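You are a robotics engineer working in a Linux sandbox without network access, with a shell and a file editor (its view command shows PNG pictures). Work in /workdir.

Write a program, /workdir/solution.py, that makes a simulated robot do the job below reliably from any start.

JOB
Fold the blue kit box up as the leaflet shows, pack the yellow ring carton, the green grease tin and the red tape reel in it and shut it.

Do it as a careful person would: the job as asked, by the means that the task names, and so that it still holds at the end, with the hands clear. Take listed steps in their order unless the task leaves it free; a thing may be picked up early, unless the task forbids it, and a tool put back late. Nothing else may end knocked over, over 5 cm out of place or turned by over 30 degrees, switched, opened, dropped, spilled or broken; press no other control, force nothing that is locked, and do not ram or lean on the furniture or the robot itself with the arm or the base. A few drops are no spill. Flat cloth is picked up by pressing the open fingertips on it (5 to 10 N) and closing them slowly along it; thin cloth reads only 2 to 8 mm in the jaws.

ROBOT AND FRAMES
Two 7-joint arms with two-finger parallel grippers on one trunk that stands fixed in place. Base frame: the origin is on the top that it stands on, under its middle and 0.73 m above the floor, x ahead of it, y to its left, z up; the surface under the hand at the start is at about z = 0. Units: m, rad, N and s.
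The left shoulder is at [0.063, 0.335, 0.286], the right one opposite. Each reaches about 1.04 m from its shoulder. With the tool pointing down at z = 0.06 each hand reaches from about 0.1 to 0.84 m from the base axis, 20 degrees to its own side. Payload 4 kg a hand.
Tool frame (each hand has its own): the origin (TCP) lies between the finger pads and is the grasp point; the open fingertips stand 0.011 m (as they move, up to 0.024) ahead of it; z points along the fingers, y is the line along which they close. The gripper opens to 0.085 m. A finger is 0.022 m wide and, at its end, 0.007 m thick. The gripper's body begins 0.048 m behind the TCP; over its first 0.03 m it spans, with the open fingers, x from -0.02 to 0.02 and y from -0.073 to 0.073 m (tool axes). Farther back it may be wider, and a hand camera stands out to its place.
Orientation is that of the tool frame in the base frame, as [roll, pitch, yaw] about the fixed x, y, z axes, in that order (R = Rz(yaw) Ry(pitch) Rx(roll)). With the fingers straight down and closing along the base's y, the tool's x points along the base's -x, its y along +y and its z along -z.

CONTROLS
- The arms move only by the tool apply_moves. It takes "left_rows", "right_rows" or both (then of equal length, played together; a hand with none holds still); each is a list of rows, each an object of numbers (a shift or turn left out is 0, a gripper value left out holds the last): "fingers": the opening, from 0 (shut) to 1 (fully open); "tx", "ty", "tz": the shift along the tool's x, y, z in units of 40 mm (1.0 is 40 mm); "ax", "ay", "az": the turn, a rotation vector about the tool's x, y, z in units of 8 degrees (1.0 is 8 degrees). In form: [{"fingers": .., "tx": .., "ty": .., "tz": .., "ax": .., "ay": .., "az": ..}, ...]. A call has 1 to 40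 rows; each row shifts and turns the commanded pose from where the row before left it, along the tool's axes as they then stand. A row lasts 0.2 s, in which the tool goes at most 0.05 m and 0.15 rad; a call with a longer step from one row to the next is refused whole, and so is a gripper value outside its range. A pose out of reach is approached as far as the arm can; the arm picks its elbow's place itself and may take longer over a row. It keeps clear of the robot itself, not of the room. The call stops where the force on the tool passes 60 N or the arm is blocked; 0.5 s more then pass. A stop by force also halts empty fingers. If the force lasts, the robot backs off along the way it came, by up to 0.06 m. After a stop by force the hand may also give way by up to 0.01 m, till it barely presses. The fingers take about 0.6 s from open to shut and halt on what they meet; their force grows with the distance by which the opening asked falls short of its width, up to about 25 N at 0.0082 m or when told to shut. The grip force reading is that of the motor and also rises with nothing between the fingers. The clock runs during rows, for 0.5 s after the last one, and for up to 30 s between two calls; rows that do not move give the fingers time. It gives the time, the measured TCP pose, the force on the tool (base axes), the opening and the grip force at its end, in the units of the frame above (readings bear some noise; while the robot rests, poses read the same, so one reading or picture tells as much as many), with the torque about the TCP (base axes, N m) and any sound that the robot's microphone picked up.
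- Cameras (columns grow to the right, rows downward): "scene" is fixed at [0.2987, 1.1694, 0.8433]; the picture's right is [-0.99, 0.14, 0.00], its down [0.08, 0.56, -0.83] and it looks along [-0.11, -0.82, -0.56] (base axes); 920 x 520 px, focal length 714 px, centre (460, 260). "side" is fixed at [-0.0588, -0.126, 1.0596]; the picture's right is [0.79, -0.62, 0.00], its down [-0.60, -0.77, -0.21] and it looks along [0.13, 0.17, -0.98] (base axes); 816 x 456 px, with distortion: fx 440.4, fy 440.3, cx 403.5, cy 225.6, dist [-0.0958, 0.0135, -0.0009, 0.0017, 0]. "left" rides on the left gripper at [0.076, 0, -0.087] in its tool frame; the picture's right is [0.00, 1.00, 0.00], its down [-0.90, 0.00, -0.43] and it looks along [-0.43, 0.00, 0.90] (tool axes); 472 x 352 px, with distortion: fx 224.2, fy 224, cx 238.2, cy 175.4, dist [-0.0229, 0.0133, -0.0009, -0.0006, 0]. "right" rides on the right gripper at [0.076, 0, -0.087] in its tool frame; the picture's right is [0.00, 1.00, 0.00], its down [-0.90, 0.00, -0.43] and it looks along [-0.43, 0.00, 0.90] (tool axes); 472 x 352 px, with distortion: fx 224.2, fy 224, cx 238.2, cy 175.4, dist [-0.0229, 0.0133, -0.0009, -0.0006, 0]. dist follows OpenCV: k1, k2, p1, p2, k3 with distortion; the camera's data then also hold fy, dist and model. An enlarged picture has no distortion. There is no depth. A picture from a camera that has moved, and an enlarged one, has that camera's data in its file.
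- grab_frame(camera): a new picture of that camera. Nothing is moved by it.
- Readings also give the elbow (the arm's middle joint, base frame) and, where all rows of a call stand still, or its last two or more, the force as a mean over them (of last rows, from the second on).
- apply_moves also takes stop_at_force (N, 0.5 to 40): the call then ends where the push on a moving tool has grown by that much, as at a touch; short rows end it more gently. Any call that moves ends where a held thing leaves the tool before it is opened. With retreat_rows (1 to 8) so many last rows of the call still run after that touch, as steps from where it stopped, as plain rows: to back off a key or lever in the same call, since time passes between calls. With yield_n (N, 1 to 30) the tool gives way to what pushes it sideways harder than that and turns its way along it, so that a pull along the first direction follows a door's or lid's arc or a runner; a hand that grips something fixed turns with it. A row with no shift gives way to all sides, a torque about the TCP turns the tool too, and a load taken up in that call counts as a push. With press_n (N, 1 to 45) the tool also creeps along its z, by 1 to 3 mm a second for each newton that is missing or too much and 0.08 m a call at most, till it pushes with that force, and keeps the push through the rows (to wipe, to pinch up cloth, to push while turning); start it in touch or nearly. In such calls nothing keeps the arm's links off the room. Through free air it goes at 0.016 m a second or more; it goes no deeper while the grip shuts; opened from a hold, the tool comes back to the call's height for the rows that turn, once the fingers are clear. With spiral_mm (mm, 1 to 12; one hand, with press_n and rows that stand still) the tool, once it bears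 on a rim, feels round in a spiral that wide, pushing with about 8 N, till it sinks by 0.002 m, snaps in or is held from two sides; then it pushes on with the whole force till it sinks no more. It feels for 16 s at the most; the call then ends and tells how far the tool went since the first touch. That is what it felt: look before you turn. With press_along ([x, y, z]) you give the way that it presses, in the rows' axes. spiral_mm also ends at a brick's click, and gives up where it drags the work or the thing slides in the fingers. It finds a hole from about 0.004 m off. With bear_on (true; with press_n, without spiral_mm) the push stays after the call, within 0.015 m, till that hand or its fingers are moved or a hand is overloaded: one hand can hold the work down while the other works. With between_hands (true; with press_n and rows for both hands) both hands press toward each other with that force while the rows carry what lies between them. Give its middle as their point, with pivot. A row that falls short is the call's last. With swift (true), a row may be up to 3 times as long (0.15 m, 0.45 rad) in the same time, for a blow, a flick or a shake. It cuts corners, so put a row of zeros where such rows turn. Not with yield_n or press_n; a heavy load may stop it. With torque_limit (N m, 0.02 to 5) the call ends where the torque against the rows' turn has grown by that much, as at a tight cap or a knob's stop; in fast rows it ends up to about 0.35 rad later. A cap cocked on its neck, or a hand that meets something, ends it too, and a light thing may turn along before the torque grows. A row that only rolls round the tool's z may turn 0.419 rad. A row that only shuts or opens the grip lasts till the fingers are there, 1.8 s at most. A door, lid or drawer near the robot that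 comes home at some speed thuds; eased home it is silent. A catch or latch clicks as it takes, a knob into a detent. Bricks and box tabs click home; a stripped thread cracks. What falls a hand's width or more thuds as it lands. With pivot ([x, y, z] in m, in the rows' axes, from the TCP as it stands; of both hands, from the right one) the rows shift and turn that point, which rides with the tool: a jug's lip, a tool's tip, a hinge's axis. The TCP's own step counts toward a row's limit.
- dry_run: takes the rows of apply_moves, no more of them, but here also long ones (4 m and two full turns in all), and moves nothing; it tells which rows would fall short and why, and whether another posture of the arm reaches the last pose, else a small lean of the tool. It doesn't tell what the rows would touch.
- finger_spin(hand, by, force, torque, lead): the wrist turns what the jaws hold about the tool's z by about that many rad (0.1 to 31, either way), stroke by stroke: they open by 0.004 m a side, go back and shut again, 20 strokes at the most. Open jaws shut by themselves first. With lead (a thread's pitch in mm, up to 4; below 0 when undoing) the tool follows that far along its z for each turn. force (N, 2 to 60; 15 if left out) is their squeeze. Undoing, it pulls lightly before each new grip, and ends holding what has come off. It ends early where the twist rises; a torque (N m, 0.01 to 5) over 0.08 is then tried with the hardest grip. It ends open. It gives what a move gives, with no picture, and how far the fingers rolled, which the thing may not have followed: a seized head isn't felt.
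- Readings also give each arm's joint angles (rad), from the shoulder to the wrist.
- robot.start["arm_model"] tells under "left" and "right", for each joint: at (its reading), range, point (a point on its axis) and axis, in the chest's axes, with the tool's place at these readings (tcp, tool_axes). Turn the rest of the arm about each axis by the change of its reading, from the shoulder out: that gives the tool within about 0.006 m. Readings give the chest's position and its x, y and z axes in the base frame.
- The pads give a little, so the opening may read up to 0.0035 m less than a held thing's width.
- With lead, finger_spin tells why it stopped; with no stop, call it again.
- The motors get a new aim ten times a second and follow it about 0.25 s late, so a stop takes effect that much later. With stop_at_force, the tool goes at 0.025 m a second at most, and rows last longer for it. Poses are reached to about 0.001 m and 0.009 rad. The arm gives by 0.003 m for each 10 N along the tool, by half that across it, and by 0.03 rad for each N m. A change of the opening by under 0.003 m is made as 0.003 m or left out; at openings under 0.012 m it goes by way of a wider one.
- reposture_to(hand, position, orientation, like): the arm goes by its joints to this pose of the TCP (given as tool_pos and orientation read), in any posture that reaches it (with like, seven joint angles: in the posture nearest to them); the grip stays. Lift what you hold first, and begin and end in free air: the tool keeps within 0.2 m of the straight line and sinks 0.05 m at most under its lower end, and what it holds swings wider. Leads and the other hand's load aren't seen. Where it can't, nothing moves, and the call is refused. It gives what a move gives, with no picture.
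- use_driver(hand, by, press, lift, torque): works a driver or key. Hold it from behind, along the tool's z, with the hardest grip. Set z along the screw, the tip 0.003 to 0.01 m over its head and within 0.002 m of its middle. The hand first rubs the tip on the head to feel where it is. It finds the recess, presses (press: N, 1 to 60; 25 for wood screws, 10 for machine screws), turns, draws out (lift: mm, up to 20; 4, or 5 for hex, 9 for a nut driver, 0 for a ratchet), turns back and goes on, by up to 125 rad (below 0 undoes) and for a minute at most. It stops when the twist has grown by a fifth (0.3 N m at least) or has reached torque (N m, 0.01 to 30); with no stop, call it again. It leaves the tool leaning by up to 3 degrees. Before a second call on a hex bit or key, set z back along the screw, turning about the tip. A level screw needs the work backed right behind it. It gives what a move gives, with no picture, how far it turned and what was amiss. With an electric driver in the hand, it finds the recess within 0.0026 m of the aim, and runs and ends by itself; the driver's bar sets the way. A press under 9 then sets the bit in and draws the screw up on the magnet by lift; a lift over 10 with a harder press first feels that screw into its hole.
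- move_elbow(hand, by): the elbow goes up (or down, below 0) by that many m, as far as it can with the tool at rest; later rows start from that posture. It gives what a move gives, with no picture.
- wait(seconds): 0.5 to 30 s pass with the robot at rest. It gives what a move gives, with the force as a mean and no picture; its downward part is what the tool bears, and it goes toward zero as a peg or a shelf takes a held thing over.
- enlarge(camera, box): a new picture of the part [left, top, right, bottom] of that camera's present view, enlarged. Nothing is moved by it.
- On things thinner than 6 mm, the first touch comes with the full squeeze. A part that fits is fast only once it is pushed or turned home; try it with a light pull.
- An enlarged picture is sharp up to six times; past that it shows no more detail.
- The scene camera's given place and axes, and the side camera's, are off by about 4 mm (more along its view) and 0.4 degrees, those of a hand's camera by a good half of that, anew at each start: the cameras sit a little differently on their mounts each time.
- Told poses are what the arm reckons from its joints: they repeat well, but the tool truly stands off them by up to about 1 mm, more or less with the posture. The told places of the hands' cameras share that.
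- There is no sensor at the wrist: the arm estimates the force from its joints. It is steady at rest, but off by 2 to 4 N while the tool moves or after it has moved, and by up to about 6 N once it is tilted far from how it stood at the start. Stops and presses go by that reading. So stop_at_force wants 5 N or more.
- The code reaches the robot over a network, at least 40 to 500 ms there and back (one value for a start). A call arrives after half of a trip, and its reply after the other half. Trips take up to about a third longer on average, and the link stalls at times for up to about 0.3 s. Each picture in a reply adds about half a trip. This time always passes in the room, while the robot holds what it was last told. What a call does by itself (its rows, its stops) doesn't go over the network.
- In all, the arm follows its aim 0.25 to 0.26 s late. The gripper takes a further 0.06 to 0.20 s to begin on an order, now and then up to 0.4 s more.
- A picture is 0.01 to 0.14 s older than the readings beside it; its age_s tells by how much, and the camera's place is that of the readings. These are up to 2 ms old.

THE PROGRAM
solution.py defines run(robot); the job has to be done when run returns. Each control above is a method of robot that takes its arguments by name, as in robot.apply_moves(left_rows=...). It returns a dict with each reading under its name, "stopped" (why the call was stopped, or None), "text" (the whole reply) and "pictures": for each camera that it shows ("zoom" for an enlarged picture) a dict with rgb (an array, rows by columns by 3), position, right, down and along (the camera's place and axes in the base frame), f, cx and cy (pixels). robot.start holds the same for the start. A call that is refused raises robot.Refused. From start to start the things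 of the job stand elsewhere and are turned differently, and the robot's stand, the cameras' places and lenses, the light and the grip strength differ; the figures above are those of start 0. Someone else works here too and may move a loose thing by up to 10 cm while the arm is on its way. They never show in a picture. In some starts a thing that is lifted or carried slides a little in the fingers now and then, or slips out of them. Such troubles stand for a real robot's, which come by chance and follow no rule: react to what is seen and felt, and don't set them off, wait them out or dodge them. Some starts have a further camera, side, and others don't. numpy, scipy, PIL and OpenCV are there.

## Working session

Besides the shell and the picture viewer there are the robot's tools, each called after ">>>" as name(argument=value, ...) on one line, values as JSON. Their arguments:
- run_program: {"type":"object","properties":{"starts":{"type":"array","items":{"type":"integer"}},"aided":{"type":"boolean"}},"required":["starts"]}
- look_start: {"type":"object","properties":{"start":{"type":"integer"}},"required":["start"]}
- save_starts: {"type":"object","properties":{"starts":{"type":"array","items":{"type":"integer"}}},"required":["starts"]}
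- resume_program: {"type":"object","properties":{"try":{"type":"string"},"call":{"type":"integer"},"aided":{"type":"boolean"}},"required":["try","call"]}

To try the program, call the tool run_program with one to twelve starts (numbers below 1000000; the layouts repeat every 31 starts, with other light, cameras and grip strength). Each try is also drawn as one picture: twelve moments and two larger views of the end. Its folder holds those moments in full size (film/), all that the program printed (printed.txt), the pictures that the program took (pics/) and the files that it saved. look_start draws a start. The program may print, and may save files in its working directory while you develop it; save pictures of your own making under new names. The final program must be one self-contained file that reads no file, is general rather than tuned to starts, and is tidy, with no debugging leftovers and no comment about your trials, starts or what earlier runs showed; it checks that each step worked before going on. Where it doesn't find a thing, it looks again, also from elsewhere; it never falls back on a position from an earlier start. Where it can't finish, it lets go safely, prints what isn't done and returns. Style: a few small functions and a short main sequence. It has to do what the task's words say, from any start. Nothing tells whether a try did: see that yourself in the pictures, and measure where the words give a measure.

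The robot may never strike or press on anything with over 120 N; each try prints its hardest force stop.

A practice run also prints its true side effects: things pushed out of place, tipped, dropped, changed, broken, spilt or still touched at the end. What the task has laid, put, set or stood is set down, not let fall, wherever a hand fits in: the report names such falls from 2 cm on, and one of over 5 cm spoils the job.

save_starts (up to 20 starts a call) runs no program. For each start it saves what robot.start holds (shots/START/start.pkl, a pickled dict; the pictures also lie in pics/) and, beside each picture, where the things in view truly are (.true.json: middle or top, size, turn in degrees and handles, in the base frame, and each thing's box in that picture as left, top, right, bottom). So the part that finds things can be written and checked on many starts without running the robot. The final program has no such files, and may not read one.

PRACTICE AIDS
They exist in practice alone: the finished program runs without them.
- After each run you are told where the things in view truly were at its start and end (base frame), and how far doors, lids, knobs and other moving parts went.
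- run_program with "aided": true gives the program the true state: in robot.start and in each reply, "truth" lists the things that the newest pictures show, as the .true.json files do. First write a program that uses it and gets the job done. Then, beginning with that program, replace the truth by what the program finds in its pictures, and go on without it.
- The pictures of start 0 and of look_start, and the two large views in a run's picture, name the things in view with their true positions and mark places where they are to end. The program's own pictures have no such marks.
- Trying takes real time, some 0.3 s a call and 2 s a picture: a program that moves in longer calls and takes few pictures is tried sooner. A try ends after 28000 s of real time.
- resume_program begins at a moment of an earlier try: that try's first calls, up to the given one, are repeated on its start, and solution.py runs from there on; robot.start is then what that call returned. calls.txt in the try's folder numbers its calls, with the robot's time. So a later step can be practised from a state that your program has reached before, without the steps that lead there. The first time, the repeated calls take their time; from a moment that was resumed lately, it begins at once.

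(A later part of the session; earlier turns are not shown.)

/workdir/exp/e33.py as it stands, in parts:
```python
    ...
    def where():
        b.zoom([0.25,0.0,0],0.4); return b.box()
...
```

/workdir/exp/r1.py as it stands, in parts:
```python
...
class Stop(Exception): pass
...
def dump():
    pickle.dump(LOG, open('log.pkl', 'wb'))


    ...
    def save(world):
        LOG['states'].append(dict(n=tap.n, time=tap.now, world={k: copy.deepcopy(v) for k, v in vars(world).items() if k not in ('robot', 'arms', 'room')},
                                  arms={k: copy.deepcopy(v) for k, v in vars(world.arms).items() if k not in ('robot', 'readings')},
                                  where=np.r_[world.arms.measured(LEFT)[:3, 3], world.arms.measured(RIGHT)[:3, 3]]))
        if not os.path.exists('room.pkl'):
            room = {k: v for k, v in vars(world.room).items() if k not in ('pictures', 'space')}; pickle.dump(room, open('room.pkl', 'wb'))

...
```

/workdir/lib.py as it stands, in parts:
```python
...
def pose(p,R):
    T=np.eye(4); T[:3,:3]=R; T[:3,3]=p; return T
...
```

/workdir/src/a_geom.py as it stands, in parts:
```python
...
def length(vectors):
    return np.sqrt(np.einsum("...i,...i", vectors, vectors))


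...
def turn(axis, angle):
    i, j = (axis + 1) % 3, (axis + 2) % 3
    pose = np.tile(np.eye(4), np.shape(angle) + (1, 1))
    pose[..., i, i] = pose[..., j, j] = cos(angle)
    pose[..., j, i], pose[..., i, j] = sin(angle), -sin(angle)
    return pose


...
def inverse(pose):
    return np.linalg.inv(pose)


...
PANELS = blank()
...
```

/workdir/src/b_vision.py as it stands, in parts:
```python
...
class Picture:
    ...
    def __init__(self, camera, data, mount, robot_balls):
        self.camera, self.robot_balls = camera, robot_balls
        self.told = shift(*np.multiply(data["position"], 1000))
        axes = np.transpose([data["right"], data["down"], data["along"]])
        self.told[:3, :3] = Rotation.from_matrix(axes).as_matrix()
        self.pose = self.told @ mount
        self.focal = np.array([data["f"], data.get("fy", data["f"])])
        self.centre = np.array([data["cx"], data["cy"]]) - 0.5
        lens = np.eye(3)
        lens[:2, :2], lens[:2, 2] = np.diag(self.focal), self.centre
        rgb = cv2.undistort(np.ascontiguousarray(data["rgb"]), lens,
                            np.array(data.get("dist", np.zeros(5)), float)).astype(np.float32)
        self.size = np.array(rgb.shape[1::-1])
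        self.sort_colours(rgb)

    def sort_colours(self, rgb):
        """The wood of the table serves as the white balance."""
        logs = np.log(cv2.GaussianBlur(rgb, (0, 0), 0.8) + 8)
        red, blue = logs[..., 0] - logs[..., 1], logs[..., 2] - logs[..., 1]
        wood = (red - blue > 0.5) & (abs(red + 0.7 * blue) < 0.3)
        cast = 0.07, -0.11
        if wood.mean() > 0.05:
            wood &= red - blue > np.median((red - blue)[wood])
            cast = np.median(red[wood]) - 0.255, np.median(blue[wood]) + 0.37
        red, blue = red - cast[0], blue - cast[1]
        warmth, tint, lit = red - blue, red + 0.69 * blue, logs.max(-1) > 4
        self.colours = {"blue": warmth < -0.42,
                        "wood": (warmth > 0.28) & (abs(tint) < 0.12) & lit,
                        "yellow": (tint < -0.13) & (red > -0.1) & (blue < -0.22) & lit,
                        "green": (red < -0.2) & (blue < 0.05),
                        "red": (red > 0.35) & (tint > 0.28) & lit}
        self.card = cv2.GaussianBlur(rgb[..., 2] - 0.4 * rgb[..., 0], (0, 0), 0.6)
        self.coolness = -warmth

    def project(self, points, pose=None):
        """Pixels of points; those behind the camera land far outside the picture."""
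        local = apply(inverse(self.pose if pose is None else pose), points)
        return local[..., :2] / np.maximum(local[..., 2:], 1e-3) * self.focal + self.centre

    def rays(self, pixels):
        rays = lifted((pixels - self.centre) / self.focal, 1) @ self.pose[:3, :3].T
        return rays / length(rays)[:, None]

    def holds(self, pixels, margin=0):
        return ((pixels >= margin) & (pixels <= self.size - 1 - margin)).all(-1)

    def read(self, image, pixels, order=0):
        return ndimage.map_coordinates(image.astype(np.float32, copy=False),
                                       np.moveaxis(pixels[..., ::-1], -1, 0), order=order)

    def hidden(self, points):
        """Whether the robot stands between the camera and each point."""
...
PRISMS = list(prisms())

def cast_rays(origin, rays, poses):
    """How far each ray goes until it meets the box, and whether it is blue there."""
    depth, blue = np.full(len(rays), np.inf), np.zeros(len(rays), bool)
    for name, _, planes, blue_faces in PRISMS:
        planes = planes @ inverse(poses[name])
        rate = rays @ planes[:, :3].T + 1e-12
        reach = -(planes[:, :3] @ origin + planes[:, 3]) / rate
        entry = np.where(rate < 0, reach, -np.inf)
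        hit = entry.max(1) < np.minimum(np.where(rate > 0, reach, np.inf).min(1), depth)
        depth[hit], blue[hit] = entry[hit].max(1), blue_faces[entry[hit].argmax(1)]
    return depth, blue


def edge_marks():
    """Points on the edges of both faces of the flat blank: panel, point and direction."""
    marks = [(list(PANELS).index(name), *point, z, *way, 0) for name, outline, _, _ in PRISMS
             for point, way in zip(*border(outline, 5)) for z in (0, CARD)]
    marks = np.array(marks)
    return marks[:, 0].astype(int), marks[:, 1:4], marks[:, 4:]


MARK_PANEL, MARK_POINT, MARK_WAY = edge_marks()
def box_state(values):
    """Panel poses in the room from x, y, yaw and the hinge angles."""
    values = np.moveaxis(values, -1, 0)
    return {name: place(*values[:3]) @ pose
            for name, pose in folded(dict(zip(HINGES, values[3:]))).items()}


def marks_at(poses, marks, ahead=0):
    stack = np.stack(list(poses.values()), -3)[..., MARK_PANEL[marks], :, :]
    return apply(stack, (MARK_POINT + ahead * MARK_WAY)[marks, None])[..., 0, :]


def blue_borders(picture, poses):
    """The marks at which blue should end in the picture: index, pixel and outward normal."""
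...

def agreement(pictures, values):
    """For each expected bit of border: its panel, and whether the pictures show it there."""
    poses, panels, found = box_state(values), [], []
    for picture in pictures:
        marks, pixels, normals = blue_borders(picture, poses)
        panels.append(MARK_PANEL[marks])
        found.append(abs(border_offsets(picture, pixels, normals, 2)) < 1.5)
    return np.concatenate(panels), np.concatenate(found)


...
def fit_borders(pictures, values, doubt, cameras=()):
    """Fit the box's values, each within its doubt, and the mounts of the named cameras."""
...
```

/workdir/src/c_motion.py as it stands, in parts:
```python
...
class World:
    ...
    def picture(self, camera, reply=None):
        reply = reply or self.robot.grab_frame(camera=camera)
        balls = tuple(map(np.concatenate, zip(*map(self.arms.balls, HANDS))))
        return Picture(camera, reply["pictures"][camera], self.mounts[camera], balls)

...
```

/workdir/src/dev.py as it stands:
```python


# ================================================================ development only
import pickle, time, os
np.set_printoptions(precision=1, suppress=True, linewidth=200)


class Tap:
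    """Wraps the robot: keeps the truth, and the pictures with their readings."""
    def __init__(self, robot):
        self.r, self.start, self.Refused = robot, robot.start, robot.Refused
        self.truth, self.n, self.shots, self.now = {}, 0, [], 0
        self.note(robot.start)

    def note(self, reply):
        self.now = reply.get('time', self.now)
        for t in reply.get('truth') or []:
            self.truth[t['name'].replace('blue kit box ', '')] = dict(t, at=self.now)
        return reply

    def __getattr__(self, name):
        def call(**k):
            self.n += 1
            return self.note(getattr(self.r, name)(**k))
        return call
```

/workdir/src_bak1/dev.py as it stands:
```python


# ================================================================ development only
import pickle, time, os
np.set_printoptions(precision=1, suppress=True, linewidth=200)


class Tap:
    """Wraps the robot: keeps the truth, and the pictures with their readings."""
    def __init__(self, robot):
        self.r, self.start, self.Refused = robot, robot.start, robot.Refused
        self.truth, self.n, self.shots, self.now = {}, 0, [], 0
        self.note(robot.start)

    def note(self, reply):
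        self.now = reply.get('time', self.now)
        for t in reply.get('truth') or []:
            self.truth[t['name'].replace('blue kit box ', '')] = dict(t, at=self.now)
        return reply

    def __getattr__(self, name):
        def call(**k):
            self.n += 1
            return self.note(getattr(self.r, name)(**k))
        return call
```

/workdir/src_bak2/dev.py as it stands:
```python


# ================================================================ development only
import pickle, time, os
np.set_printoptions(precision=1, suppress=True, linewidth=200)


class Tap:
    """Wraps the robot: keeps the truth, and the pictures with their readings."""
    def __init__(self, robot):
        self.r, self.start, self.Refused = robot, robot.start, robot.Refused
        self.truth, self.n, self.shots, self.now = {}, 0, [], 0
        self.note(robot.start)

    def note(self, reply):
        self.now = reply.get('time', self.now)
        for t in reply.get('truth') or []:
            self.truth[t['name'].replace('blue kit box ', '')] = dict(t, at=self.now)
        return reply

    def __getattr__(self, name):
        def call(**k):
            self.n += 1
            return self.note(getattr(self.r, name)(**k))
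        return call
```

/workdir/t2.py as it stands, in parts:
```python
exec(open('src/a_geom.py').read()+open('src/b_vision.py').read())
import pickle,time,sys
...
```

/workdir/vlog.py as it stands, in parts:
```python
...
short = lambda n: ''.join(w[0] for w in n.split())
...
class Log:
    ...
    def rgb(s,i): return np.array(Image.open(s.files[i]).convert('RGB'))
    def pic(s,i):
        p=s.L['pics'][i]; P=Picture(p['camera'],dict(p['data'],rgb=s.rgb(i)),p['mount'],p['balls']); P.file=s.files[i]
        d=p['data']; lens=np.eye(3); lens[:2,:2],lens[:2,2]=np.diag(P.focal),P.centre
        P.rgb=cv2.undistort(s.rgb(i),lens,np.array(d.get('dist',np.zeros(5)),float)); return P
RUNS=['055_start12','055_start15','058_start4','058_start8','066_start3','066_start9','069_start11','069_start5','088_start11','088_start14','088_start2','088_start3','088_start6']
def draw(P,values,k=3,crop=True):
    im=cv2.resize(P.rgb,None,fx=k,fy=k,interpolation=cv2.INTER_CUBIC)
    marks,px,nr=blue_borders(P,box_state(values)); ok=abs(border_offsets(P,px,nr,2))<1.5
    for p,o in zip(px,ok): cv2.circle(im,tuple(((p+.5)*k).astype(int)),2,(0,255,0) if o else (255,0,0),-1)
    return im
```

View /workdir/v/a.png

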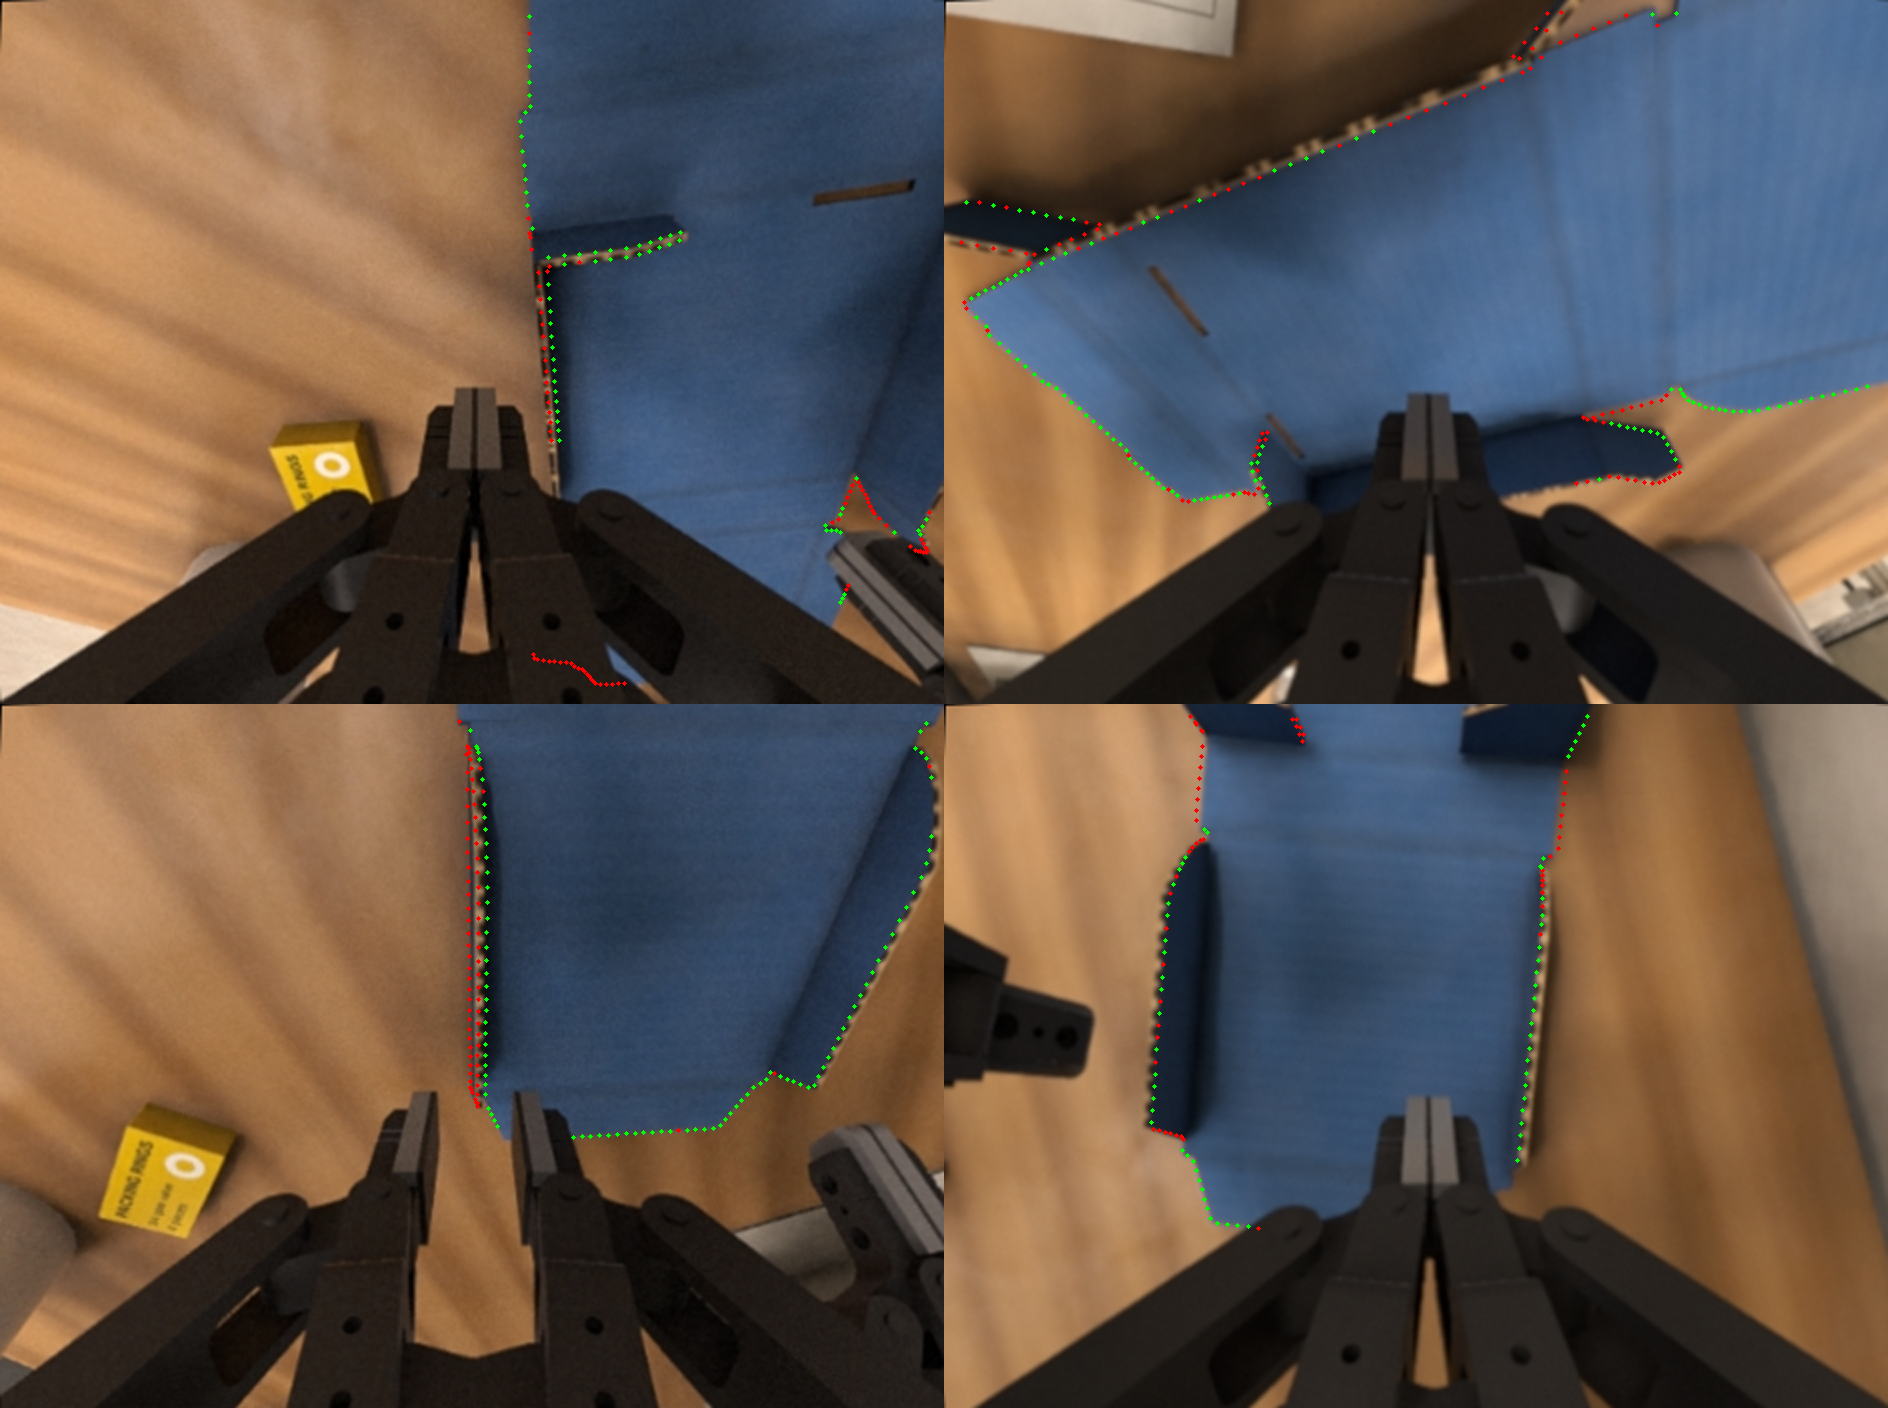

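```bash
cd /workdir; cp -r src src_bak3; cat > v3.py <<'E'
from vlog import *
ims=[]
for r,i in [('058_start8',16),('088_start3',46),('069_start5',36),('088_start11',21),('055_start15',61),('066_start9',26),('088_start14',31),('058_start8',95)]:
    G=Log(r); l=[k for k in G.looks[i:] if k['kind']=='box'][0]; P=G.pic(l['pics'][1])
    c=P.coolness; e=np.clip((c-0.2)/0.3,0,1)-np.clip((-c-0.05)/0.25,0,1)
    im=np.stack([np.clip(-e,0,1)*255,np.full(e.shape,60),np.clip(e,0,1)*255],-1).astype(np.uint8)
    ims.append(np.hstack([P.rgb,im]))
Image.fromarray(np.vstack([np.hstack(ims[i:i+2]) for i in range(0,8,2)])).save('v/a.png')
E
python v3.py
```

```text
(no output)
```

View /workdir/v/a.png

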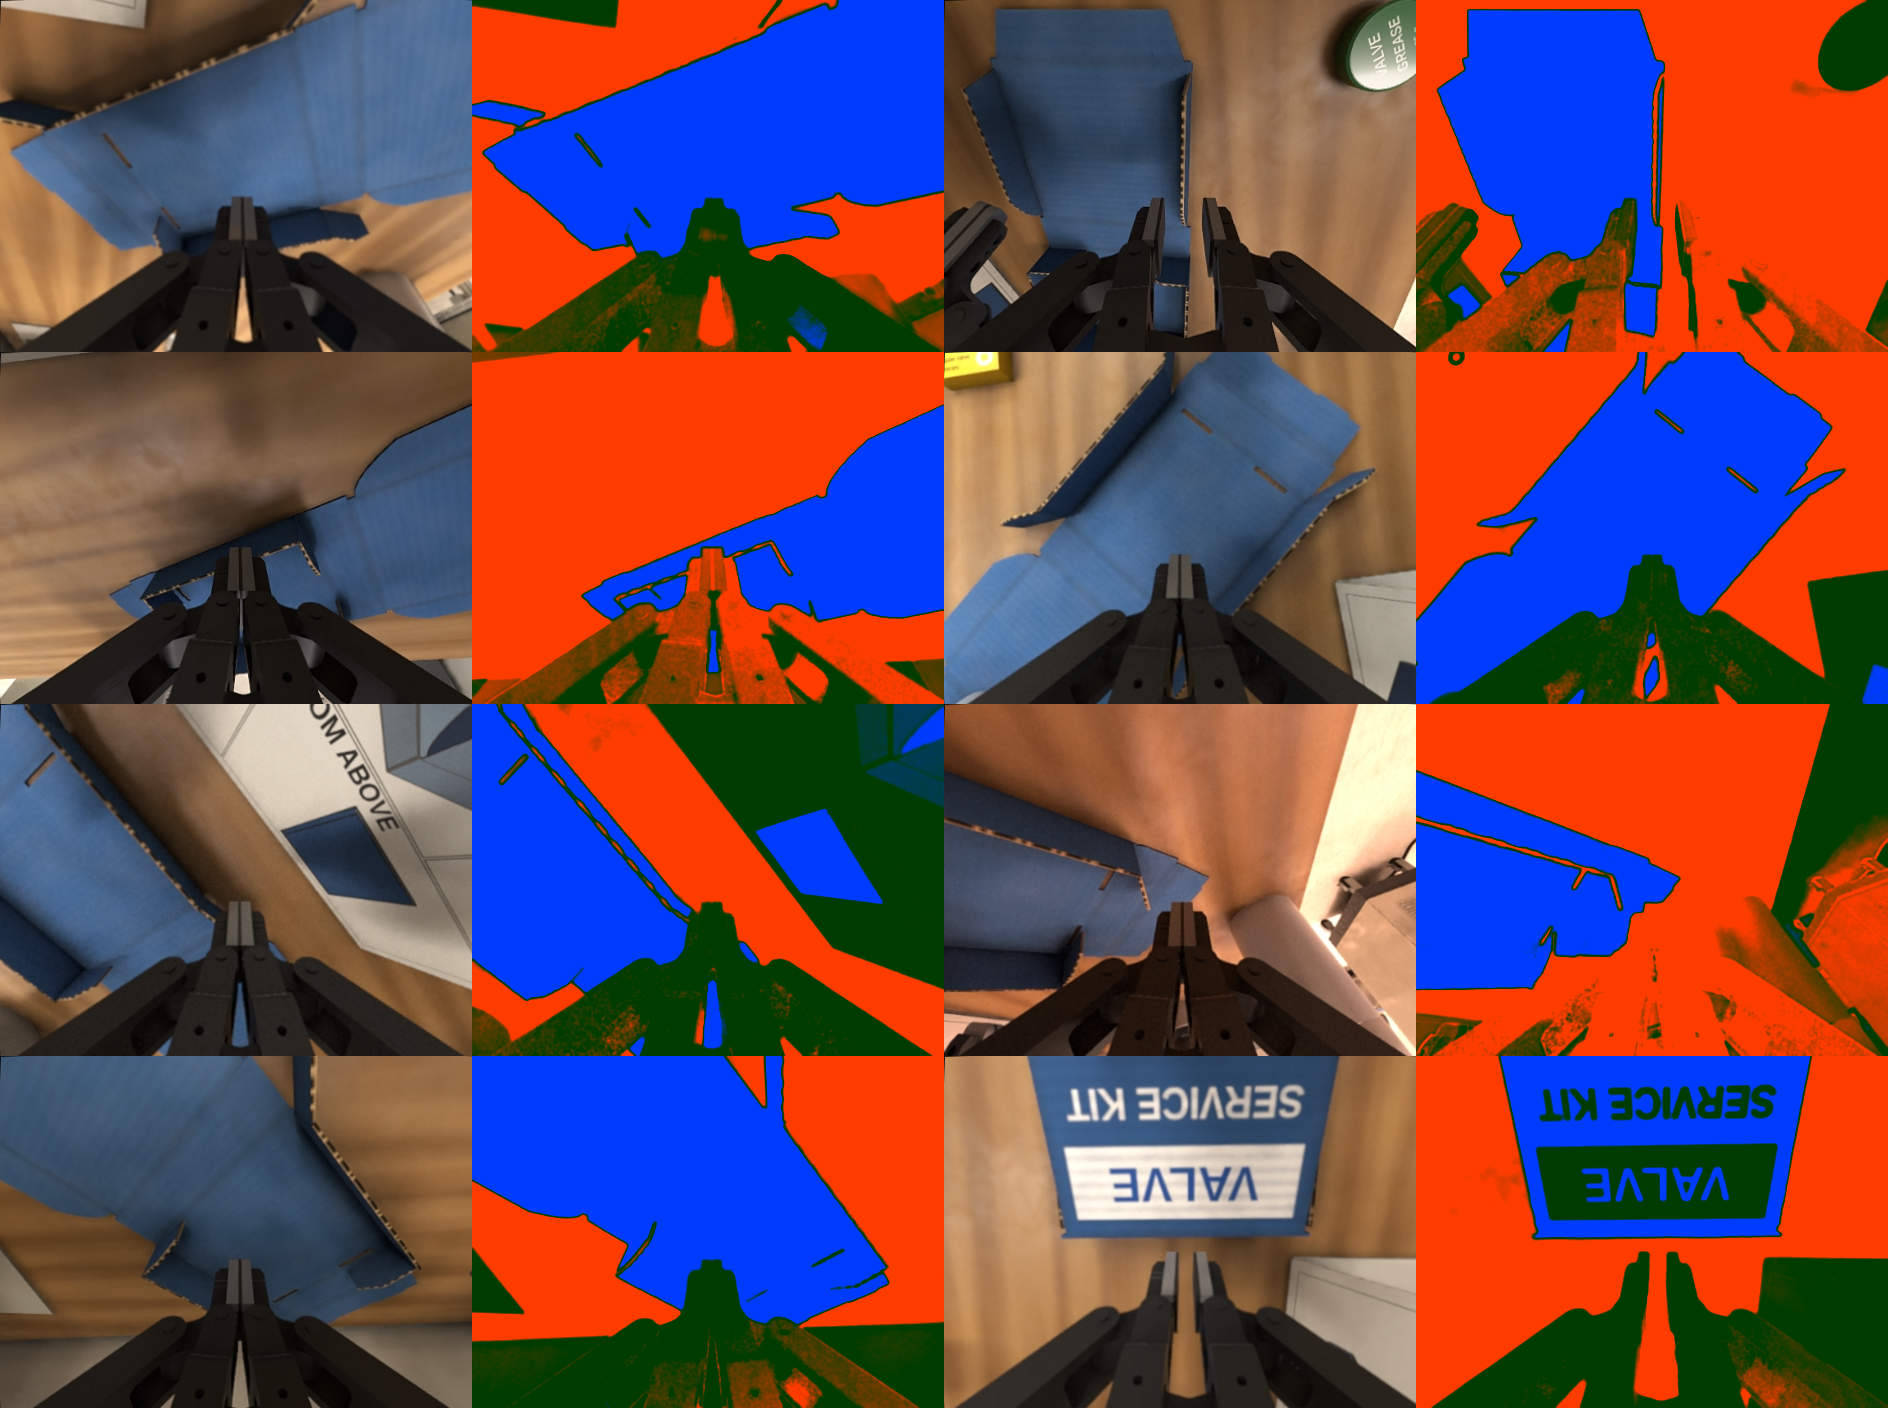

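```bash
cd /workdir; cat > v4.py <<'E'
from vlog import *
def crossing(level,refine):
    def f(picture, pixels, normals, reach):
        steps = np.arange(-reach-2, reach + 2.1, 0.5)
        line=pixels[:, None] + steps[:, None] * normals[:, None]
        blue = picture.read(picture.coolness, line, 1)-level
        before, after = blue[:, :-1], blue[:, 1:]
        cr = np.where((before > 0) & (after <= 0), steps[:-1] + 0.5 * before / np.maximum(before - after,1e-6), 99)
        c = np.take_along_axis(cr, abs(cr).argmin(1)[:,None],1)[:,0]
        if refine:
            s=np.arange(-2.5,2.6,0.5); line=pixels[:, None] + (c[:,None]+s)[..., None] * normals[:, None]
            col=np.stack([picture.read(picture.f[...,k],line,1) for k in (0,2)],-1)
            g=length(np.diff(col,axis=1))**2+1e-6; c=c+refine*(g@(s[:-1]+.25))/g.sum(1)
        return np.where(abs(c)<=reach,c,np.nan)
    return f
old=border_offsets
variants={'old':old,'c15':crossing(.15,0),'c25':crossing(.25,0),'c35':crossing(.35,0),'r30':crossing(.3,1),'h30':crossing(.3,.5)}
res={k:[] for k in variants}
for r in RUNS[int(sys.argv[1])::2]:
    G=Log(r)
    for i,l in [(i,l) for i,l in enumerate(G.looks) if l['kind']=='box' and 0 in l['fresh']][:60:3]:
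        if r=='088_start3' and i>=60: continue
        pics=[G.pic(j) for j in l['pics']]
        for P in pics: P.f=cv2.GaussianBlur(np.float32(P.rgb),(0,0),.6)
        for k,f in variants.items():
            border_offsets=f
            v,_=fit_borders(pics,l['true'],np.r_[8,8,3,np.where(abs(l['true'][3:])>3,4,.3)])
            poses=box_state(v); off=[]
            for P in pics:
                m,px,nr=blue_borders(P,poses); off.append(f(P,px,nr,4))
            off=np.concatenate(off)
            res[k].append(np.r_[v-l['true'],np.isfinite(off).mean(),np.nanmean(off),np.nanmedian(abs(off)),(abs(off)<2).mean()])
pickle.dump(res,open(f'v/res{sys.argv[1]}.pkl','wb'))
E
python v4.py 0 & python v4.py 1; wait; python - <<'E'
import pickle,numpy as np
np.set_printoptions(precision=2,suppress=True,linewidth=200)
a,b=[pickle.load(open(f'/workdir/v/res{i}.pkl','rb')) for i in (0,1)]
for k in a:
    r=np.array(a[k]+b[k]); print(k,len(r),'rms',np.sqrt((r[:,:3]**2).mean(0)),'max',abs(r[:,:3]).max(0),'side',r[:,[9,13]].mean().round(2),r[:,[9,13]].std().round(2),'stats',r[:,-4:].mean(0),'min',np.sort(r[:,-1])[:6])
E
```

```text
old 143 rms [0.75 0.96 0.31] max [2.35 3.54 0.65] side 1.11 1.87 stats [ 0.7  -0.43  0.47  0.64] min [0.29 0.41 0.42 0.42 0.44 0.44]
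c15 143 rms [0.75 0.96 0.31] max [2.35 3.54 0.65] side 1.11 1.87 stats [ 0.82 -0.34  0.65  0.76] min [0.62 0.62 0.63 0.64 0.64 0.64]
c25 143 rms [0.75 0.96 0.31] max [2.35 3.54 0.65] side 1.11 1.87 stats [ 0.82 -0.67  0.8   0.74] min [0.54 0.6  0.6  0.61 0.61 0.61]
c35 143 rms [0.75 0.96 0.31] max [2.35 3.54 0.65] side 1.11 1.87 stats [ 0.82 -1.02  1.06  0.7 ] min [0.42 0.54 0.55 0.56 0.57 0.57]
r30 143 rms [0.75 0.96 0.31] max [2.35 3.54 0.65] side 1.11 1.87 stats [ 0.82 -0.08  0.6   0.77] min [0.58 0.62 0.63 0.64 0.64 0.64]
h30 143 rms [0.75 0.96 0.31] max [2.35 3.54 0.65] side 1.11 1.87 stats [ 0.82 -0.46  0.71  0.76] min [0.59 0.61 0.62 0.63 0.64 0.64]
```

```bash
cd /workdir; python - <<'E'
s=open('v4.py').read()
s=s.replace("from vlog import *","from vlog import *\nimport vlog").replace("border_offsets=f","vlog.border_offsets=f")
s=s.replace("old=border_offsets","""def bb(picture, poses):
    marks = np.arange(len(MARK_PANEL))
    points = marks_at(poses, marks)
    marks = marks[picture.holds(picture.project(points), 5) & ~picture.hidden(points)]
    pixels, eye = picture.project(points[marks]), picture.pose[:3, 3]
    normals = (picture.project(marks_at(poses, marks, 1)) - pixels)[:, ::-1] * (1, -1)
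    normals /= length(normals)[:, None] + 1e-9
    depths, blue = zip(*(cast_rays(eye, picture.rays(pixels + s * normals), poses) for s in (-.2, .2,-2.2,2.2)))
    seen = (blue[0] != blue[1]) & (np.minimum(*depths[:2]) > length(points[marks] - eye) - 4)&(blue[0]==blue[2])&(blue[1]==blue[3])
    return marks[seen], pixels[seen], (normals * np.where(blue[0], 1, -1)[:, None])[seen]
vlog.blue_borders=blue_borders=bb
old=border_offsets""")
s=s.replace("'c25':crossing(.25,0),'c35':crossing(.35,0),","'c05':crossing(.05,0),").replace("'h30':crossing(.3,.5)","'h20':crossing(.2,.7)")
open('v4.py','w').write(s)
open('v4s.py','w').write('''import pickle,numpy as np
np.set_printoptions(precision=2,suppress=True,linewidth=200)
a,b=[pickle.load(open(f'/workdir/v/res{i}.pkl','rb')) for i in (0,1)]
for k in a:
    r=np.array(a[k]+b[k]); print(k,len(r),'rms',np.sqrt((r[:,:3]**2).mean(0)),'max',abs(r[:,:3]).max(0),'side',r[:,[9,13]].mean().round(2),r[:,[9,13]].std().round(2),'stats',r[:,-4:].mean(0),'min',np.sort(r[:,-1])[:6])
''')
E
python v4.py 0 & python v4.py 1; wait; python v4s.py
```

```text
old 143 rms [0.76 0.96 0.31] max [2.35 3.56 0.69] side 1.12 1.93 stats [ 0.75 -0.39  0.44  0.69] min [0.29 0.44 0.45 0.46 0.46 0.47]
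c15 143 rms [0.74 0.97 0.33] max [2.66 3.31 0.71] side 0.87 1.49 stats [ 0.9  -0.35  0.45  0.85] min [0.67 0.68 0.7  0.7  0.71 0.72]
c05 143 rms [0.7  0.92 0.32] max [2.22 3.02 0.72] side 0.55 1.24 stats [ 0.91 -0.16  0.41  0.87] min [0.7  0.7  0.74 0.75 0.75 0.76]
r30 143 rms [0.68 0.93 0.31] max [1.82 2.97 0.72] side 0.53 1.07 stats [ 0.9  -0.21  0.37  0.86] min [0.68 0.71 0.71 0.71 0.72 0.72]
h20 143 rms [0.69 0.93 0.32] max [1.95 3.07 0.7 ] side 0.59 1.17 stats [ 0.91 -0.23  0.39  0.87] min [0.7  0.72 0.73 0.74 0.74 0.74]
```

```bash
cd /workdir; python - <<'E'
s=open('src/b_vision.py').read()
a=s.index('def cast_rays'); b=s.index('def edge_marks')
s=s[:a]+'''def cast_rays(origin, rays, poses, behind=(np.inf, False)):
    """How far each ray goes until it meets one of the panels in poses, and whether it is blue there."""
    depth, blue = (np.full(len(rays), value) for value in behind)
    rays = np.ascontiguousarray(rays.T, np.float32)
    for name, _, planes, blue_faces in PRISMS:
        if name in poses:
            planes = planes @ inverse(poses[name])
            rate = np.float32(planes[:, :3]) @ rays + np.float32(1e-12)
            reach = np.float32(-planes[:, :3] @ origin - planes[:, 3])[:, None] / rate
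            entry = np.where(rate < 0, reach, 0)
            first = entry.max(0)
            hit = first < np.minimum(np.where(rate > 0, reach, np.inf).min(0), depth)
            depth[hit], blue[hit] = first[hit], blue_faces[entry[:, hit].argmax(0)]
    return depth, blue


'''+s[b:]
a=s.index('    depths, blue = zip(*(cast_rays'); b=s.index('def agreement')
s=s[:a]+'''    depths, blue = zip(*(cast_rays(eye, picture.rays(pixels + s * normals), poses) for s in (-.2, .2, -2, 2)))
    seen = ((blue[0] != blue[1]) & (blue[0] == blue[2]) & (blue[1] == blue[3])
            & (np.minimum(*depths[:2]) > length(points[marks] - eye) - 4))
    return marks[seen], pixels[seen], (normals * np.where(blue[0], 1, -1)[:, None])[seen]


def border_offsets(picture, pixels, normals, reach):
    """How many pixels farther out the blue really ends; NaN where it doesn't within reach."""
    def along(image, steps):
        return picture.read(image, pixels[:, None] + steps[..., None] * normals[:, None], 1)

    steps = np.arange(-reach - 1, reach + 1.1, 0.5)
    blue = along(picture.coolness, steps) > 0.25
    ends = np.where(blue[:, :-1] & ~blue[:, 1:], steps[1:], 99)
    steps = np.take_along_axis(ends, abs(ends).argmin(1)[:, None], 1) + np.arange(-2.5, 2.6, 0.5)
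    change = sum(np.diff(along(picture.rgb[..., channel], steps)) ** 2 for channel in (0, 2)) + 1e-6
    offsets = np.average(steps[:, 1:] - 0.25, 1, change)
    return np.where(abs(offsets) < reach, offsets, np.nan)


'''+s[b:]
s=s.replace('''        self.card = cv2.GaussianBlur(rgb[..., 2] - 0.4 * rgb[..., 0], (0, 0), 0.6)
        self.coolness = -warmth''','''        self.coolness = -warmth''')
s=s.replace('''        self.size = np.array(rgb.shape[1::-1])
        self.sort_colours(rgb)

    def sort_colours(self, rgb):
        """The wood of the table serves as the white balance."""
        logs = np.log(cv2.GaussianBlur(rgb, (0, 0), 0.8) + 8)''','''        self.size, self.rgb = np.array(rgb.shape[1::-1]), cv2.GaussianBlur(rgb, (0, 0), 0.8)
        self.sort_colours()

    def sort_colours(self):
        """The wood of the table serves as the white balance."""
        logs = np.log(self.rgb + 8)''')
open('src/b_vision.py','w').write(s)
s=open('vlog.py').read()
s=s.replace("P.rgb=cv2","P.show=cv2").replace("resize(P.rgb","resize(P.show").replace("abs(border_offsets(P,px,nr,2))<1.5","abs(border_offsets(P,px,nr,3))<2")
open('vlog.py','w').write(s)
E
cat > v5.py <<'E'
from vlog import *
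miss=[];t0=time.time()
for r in RUNS:
    G=Log(r); E=[]
    for i,l in [(i,l) for i,l in enumerate(G.looks) if l['kind']=='box' and 0 in l['fresh']][:60:3]:
        if r=='088_start3' and i>=60: continue
        pics=[G.pic(j) for j in l['pics']]
        v,_=fit_borders(pics,l['true'],np.r_[8,8,3,np.where(abs(l['true'][3:])>3,4,.3)])
        d=v-l['true']; E.append(np.r_[d[:3],turn(Z,-v[2])[:2,:2]@d[:2]])
        for P in pics:
            m,px,nr=blue_borders(P,box_state(v)); o=border_offsets(P,px,nr,4); miss.append(np.c_[px,MARK_PANEL[m],np.isnan(o)])
    print(r,np.mean(E,0),np.std(E,0))
miss=np.vstack(miss); print(time.time()-t0)
print({short(n):round(miss[miss[:,2]==i,3].mean(),2) for i,n in enumerate(PANELS) if (miss[:,2]==i).any()})
im=np.zeros((352*2,472*2,3),np.uint8)
for x,y,_,b in miss[miss[:,3].argsort()]: cv2.circle(im,(int(2*x),int(2*y)),1,(255,0,0) if b else (0,110,0),-1)
Image.fromarray(im).save('v/a.png')
E
python v5.py
```

```text
055_start12 [ 0.3 -0.8  0.1  0.2  0.7] [0.5 0.5 0.3 0.6 0.4]
055_start15 [ 0.3  1.   0.3 -0.3 -0.9] [0.5 0.5 0.3 0.5 0.5]
058_start4 [-0.2  0.9  0.  -0.1 -0.9] [0.5 0.6 0.3 0.6 0.7]
058_start8 [ 0.3  0.   0.2 -0.3 -0.2] [0.7 0.6 0.2 0.6 0.6]
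066_start3 [-0.4 -0.7  0.2  0.7  0.1] [0.6 0.5 0.4 0.5 0.6]
066_start9 [-0.3 -0.3  0.   0.3 -0.1] [0.8 0.4 0.3 0.7 0.7]
069_start11 [-0.7 -1.  -0.   0.6  0.9] [0.2 0.4 0.2 0.4 0.3]
069_start5 [ 1.  -0.4 -0.  -0.8  0.9] [0.3 0.6 0.3 0.3 0.4]
088_start11 [-0.5 -1.4 -0.1 -0.   1.3] [0.4 0.9 0.3 0.8 0.9]
088_start14 [-0.2  0.4  0.1  0.4 -0.2] [0.8 0.7 0.2 0.5 1. ]
088_start2 [ 0.1 -0.3 -0.2 -0.4  0.1] [0.5 0.5 0.2 0.5 0.5]
088_start3 [ 0.1 -0.7 -0.2  0.4  0.5] [0.5 0.6 0.2 0.6 0.6]
088_start6 [-0.3 -0.4  0.1  0.   0.5] [0.4 0.4 0.2 0.5 0.3]
23.30064034461975
{'b': np.float64(0.37), 'fw': np.float64(0.1), 'wt': np.float64(0.09), 'iw': np.float64(0.15), 'bw': np.float64(0.1), 'l': np.float64(0.12), 'lf': np.float64(0.16), 'ls': np.float64(0.05), 'lfe': np.float64(0.12), 'lbe': np.float64(0.08), 'llw': np.float64(0.12), 'rs': np.float64(0.09), 'rfe': np.float64(0.15), 'rbe': np.float64(0.11), 'rlw': np.float64(0.09)}
```

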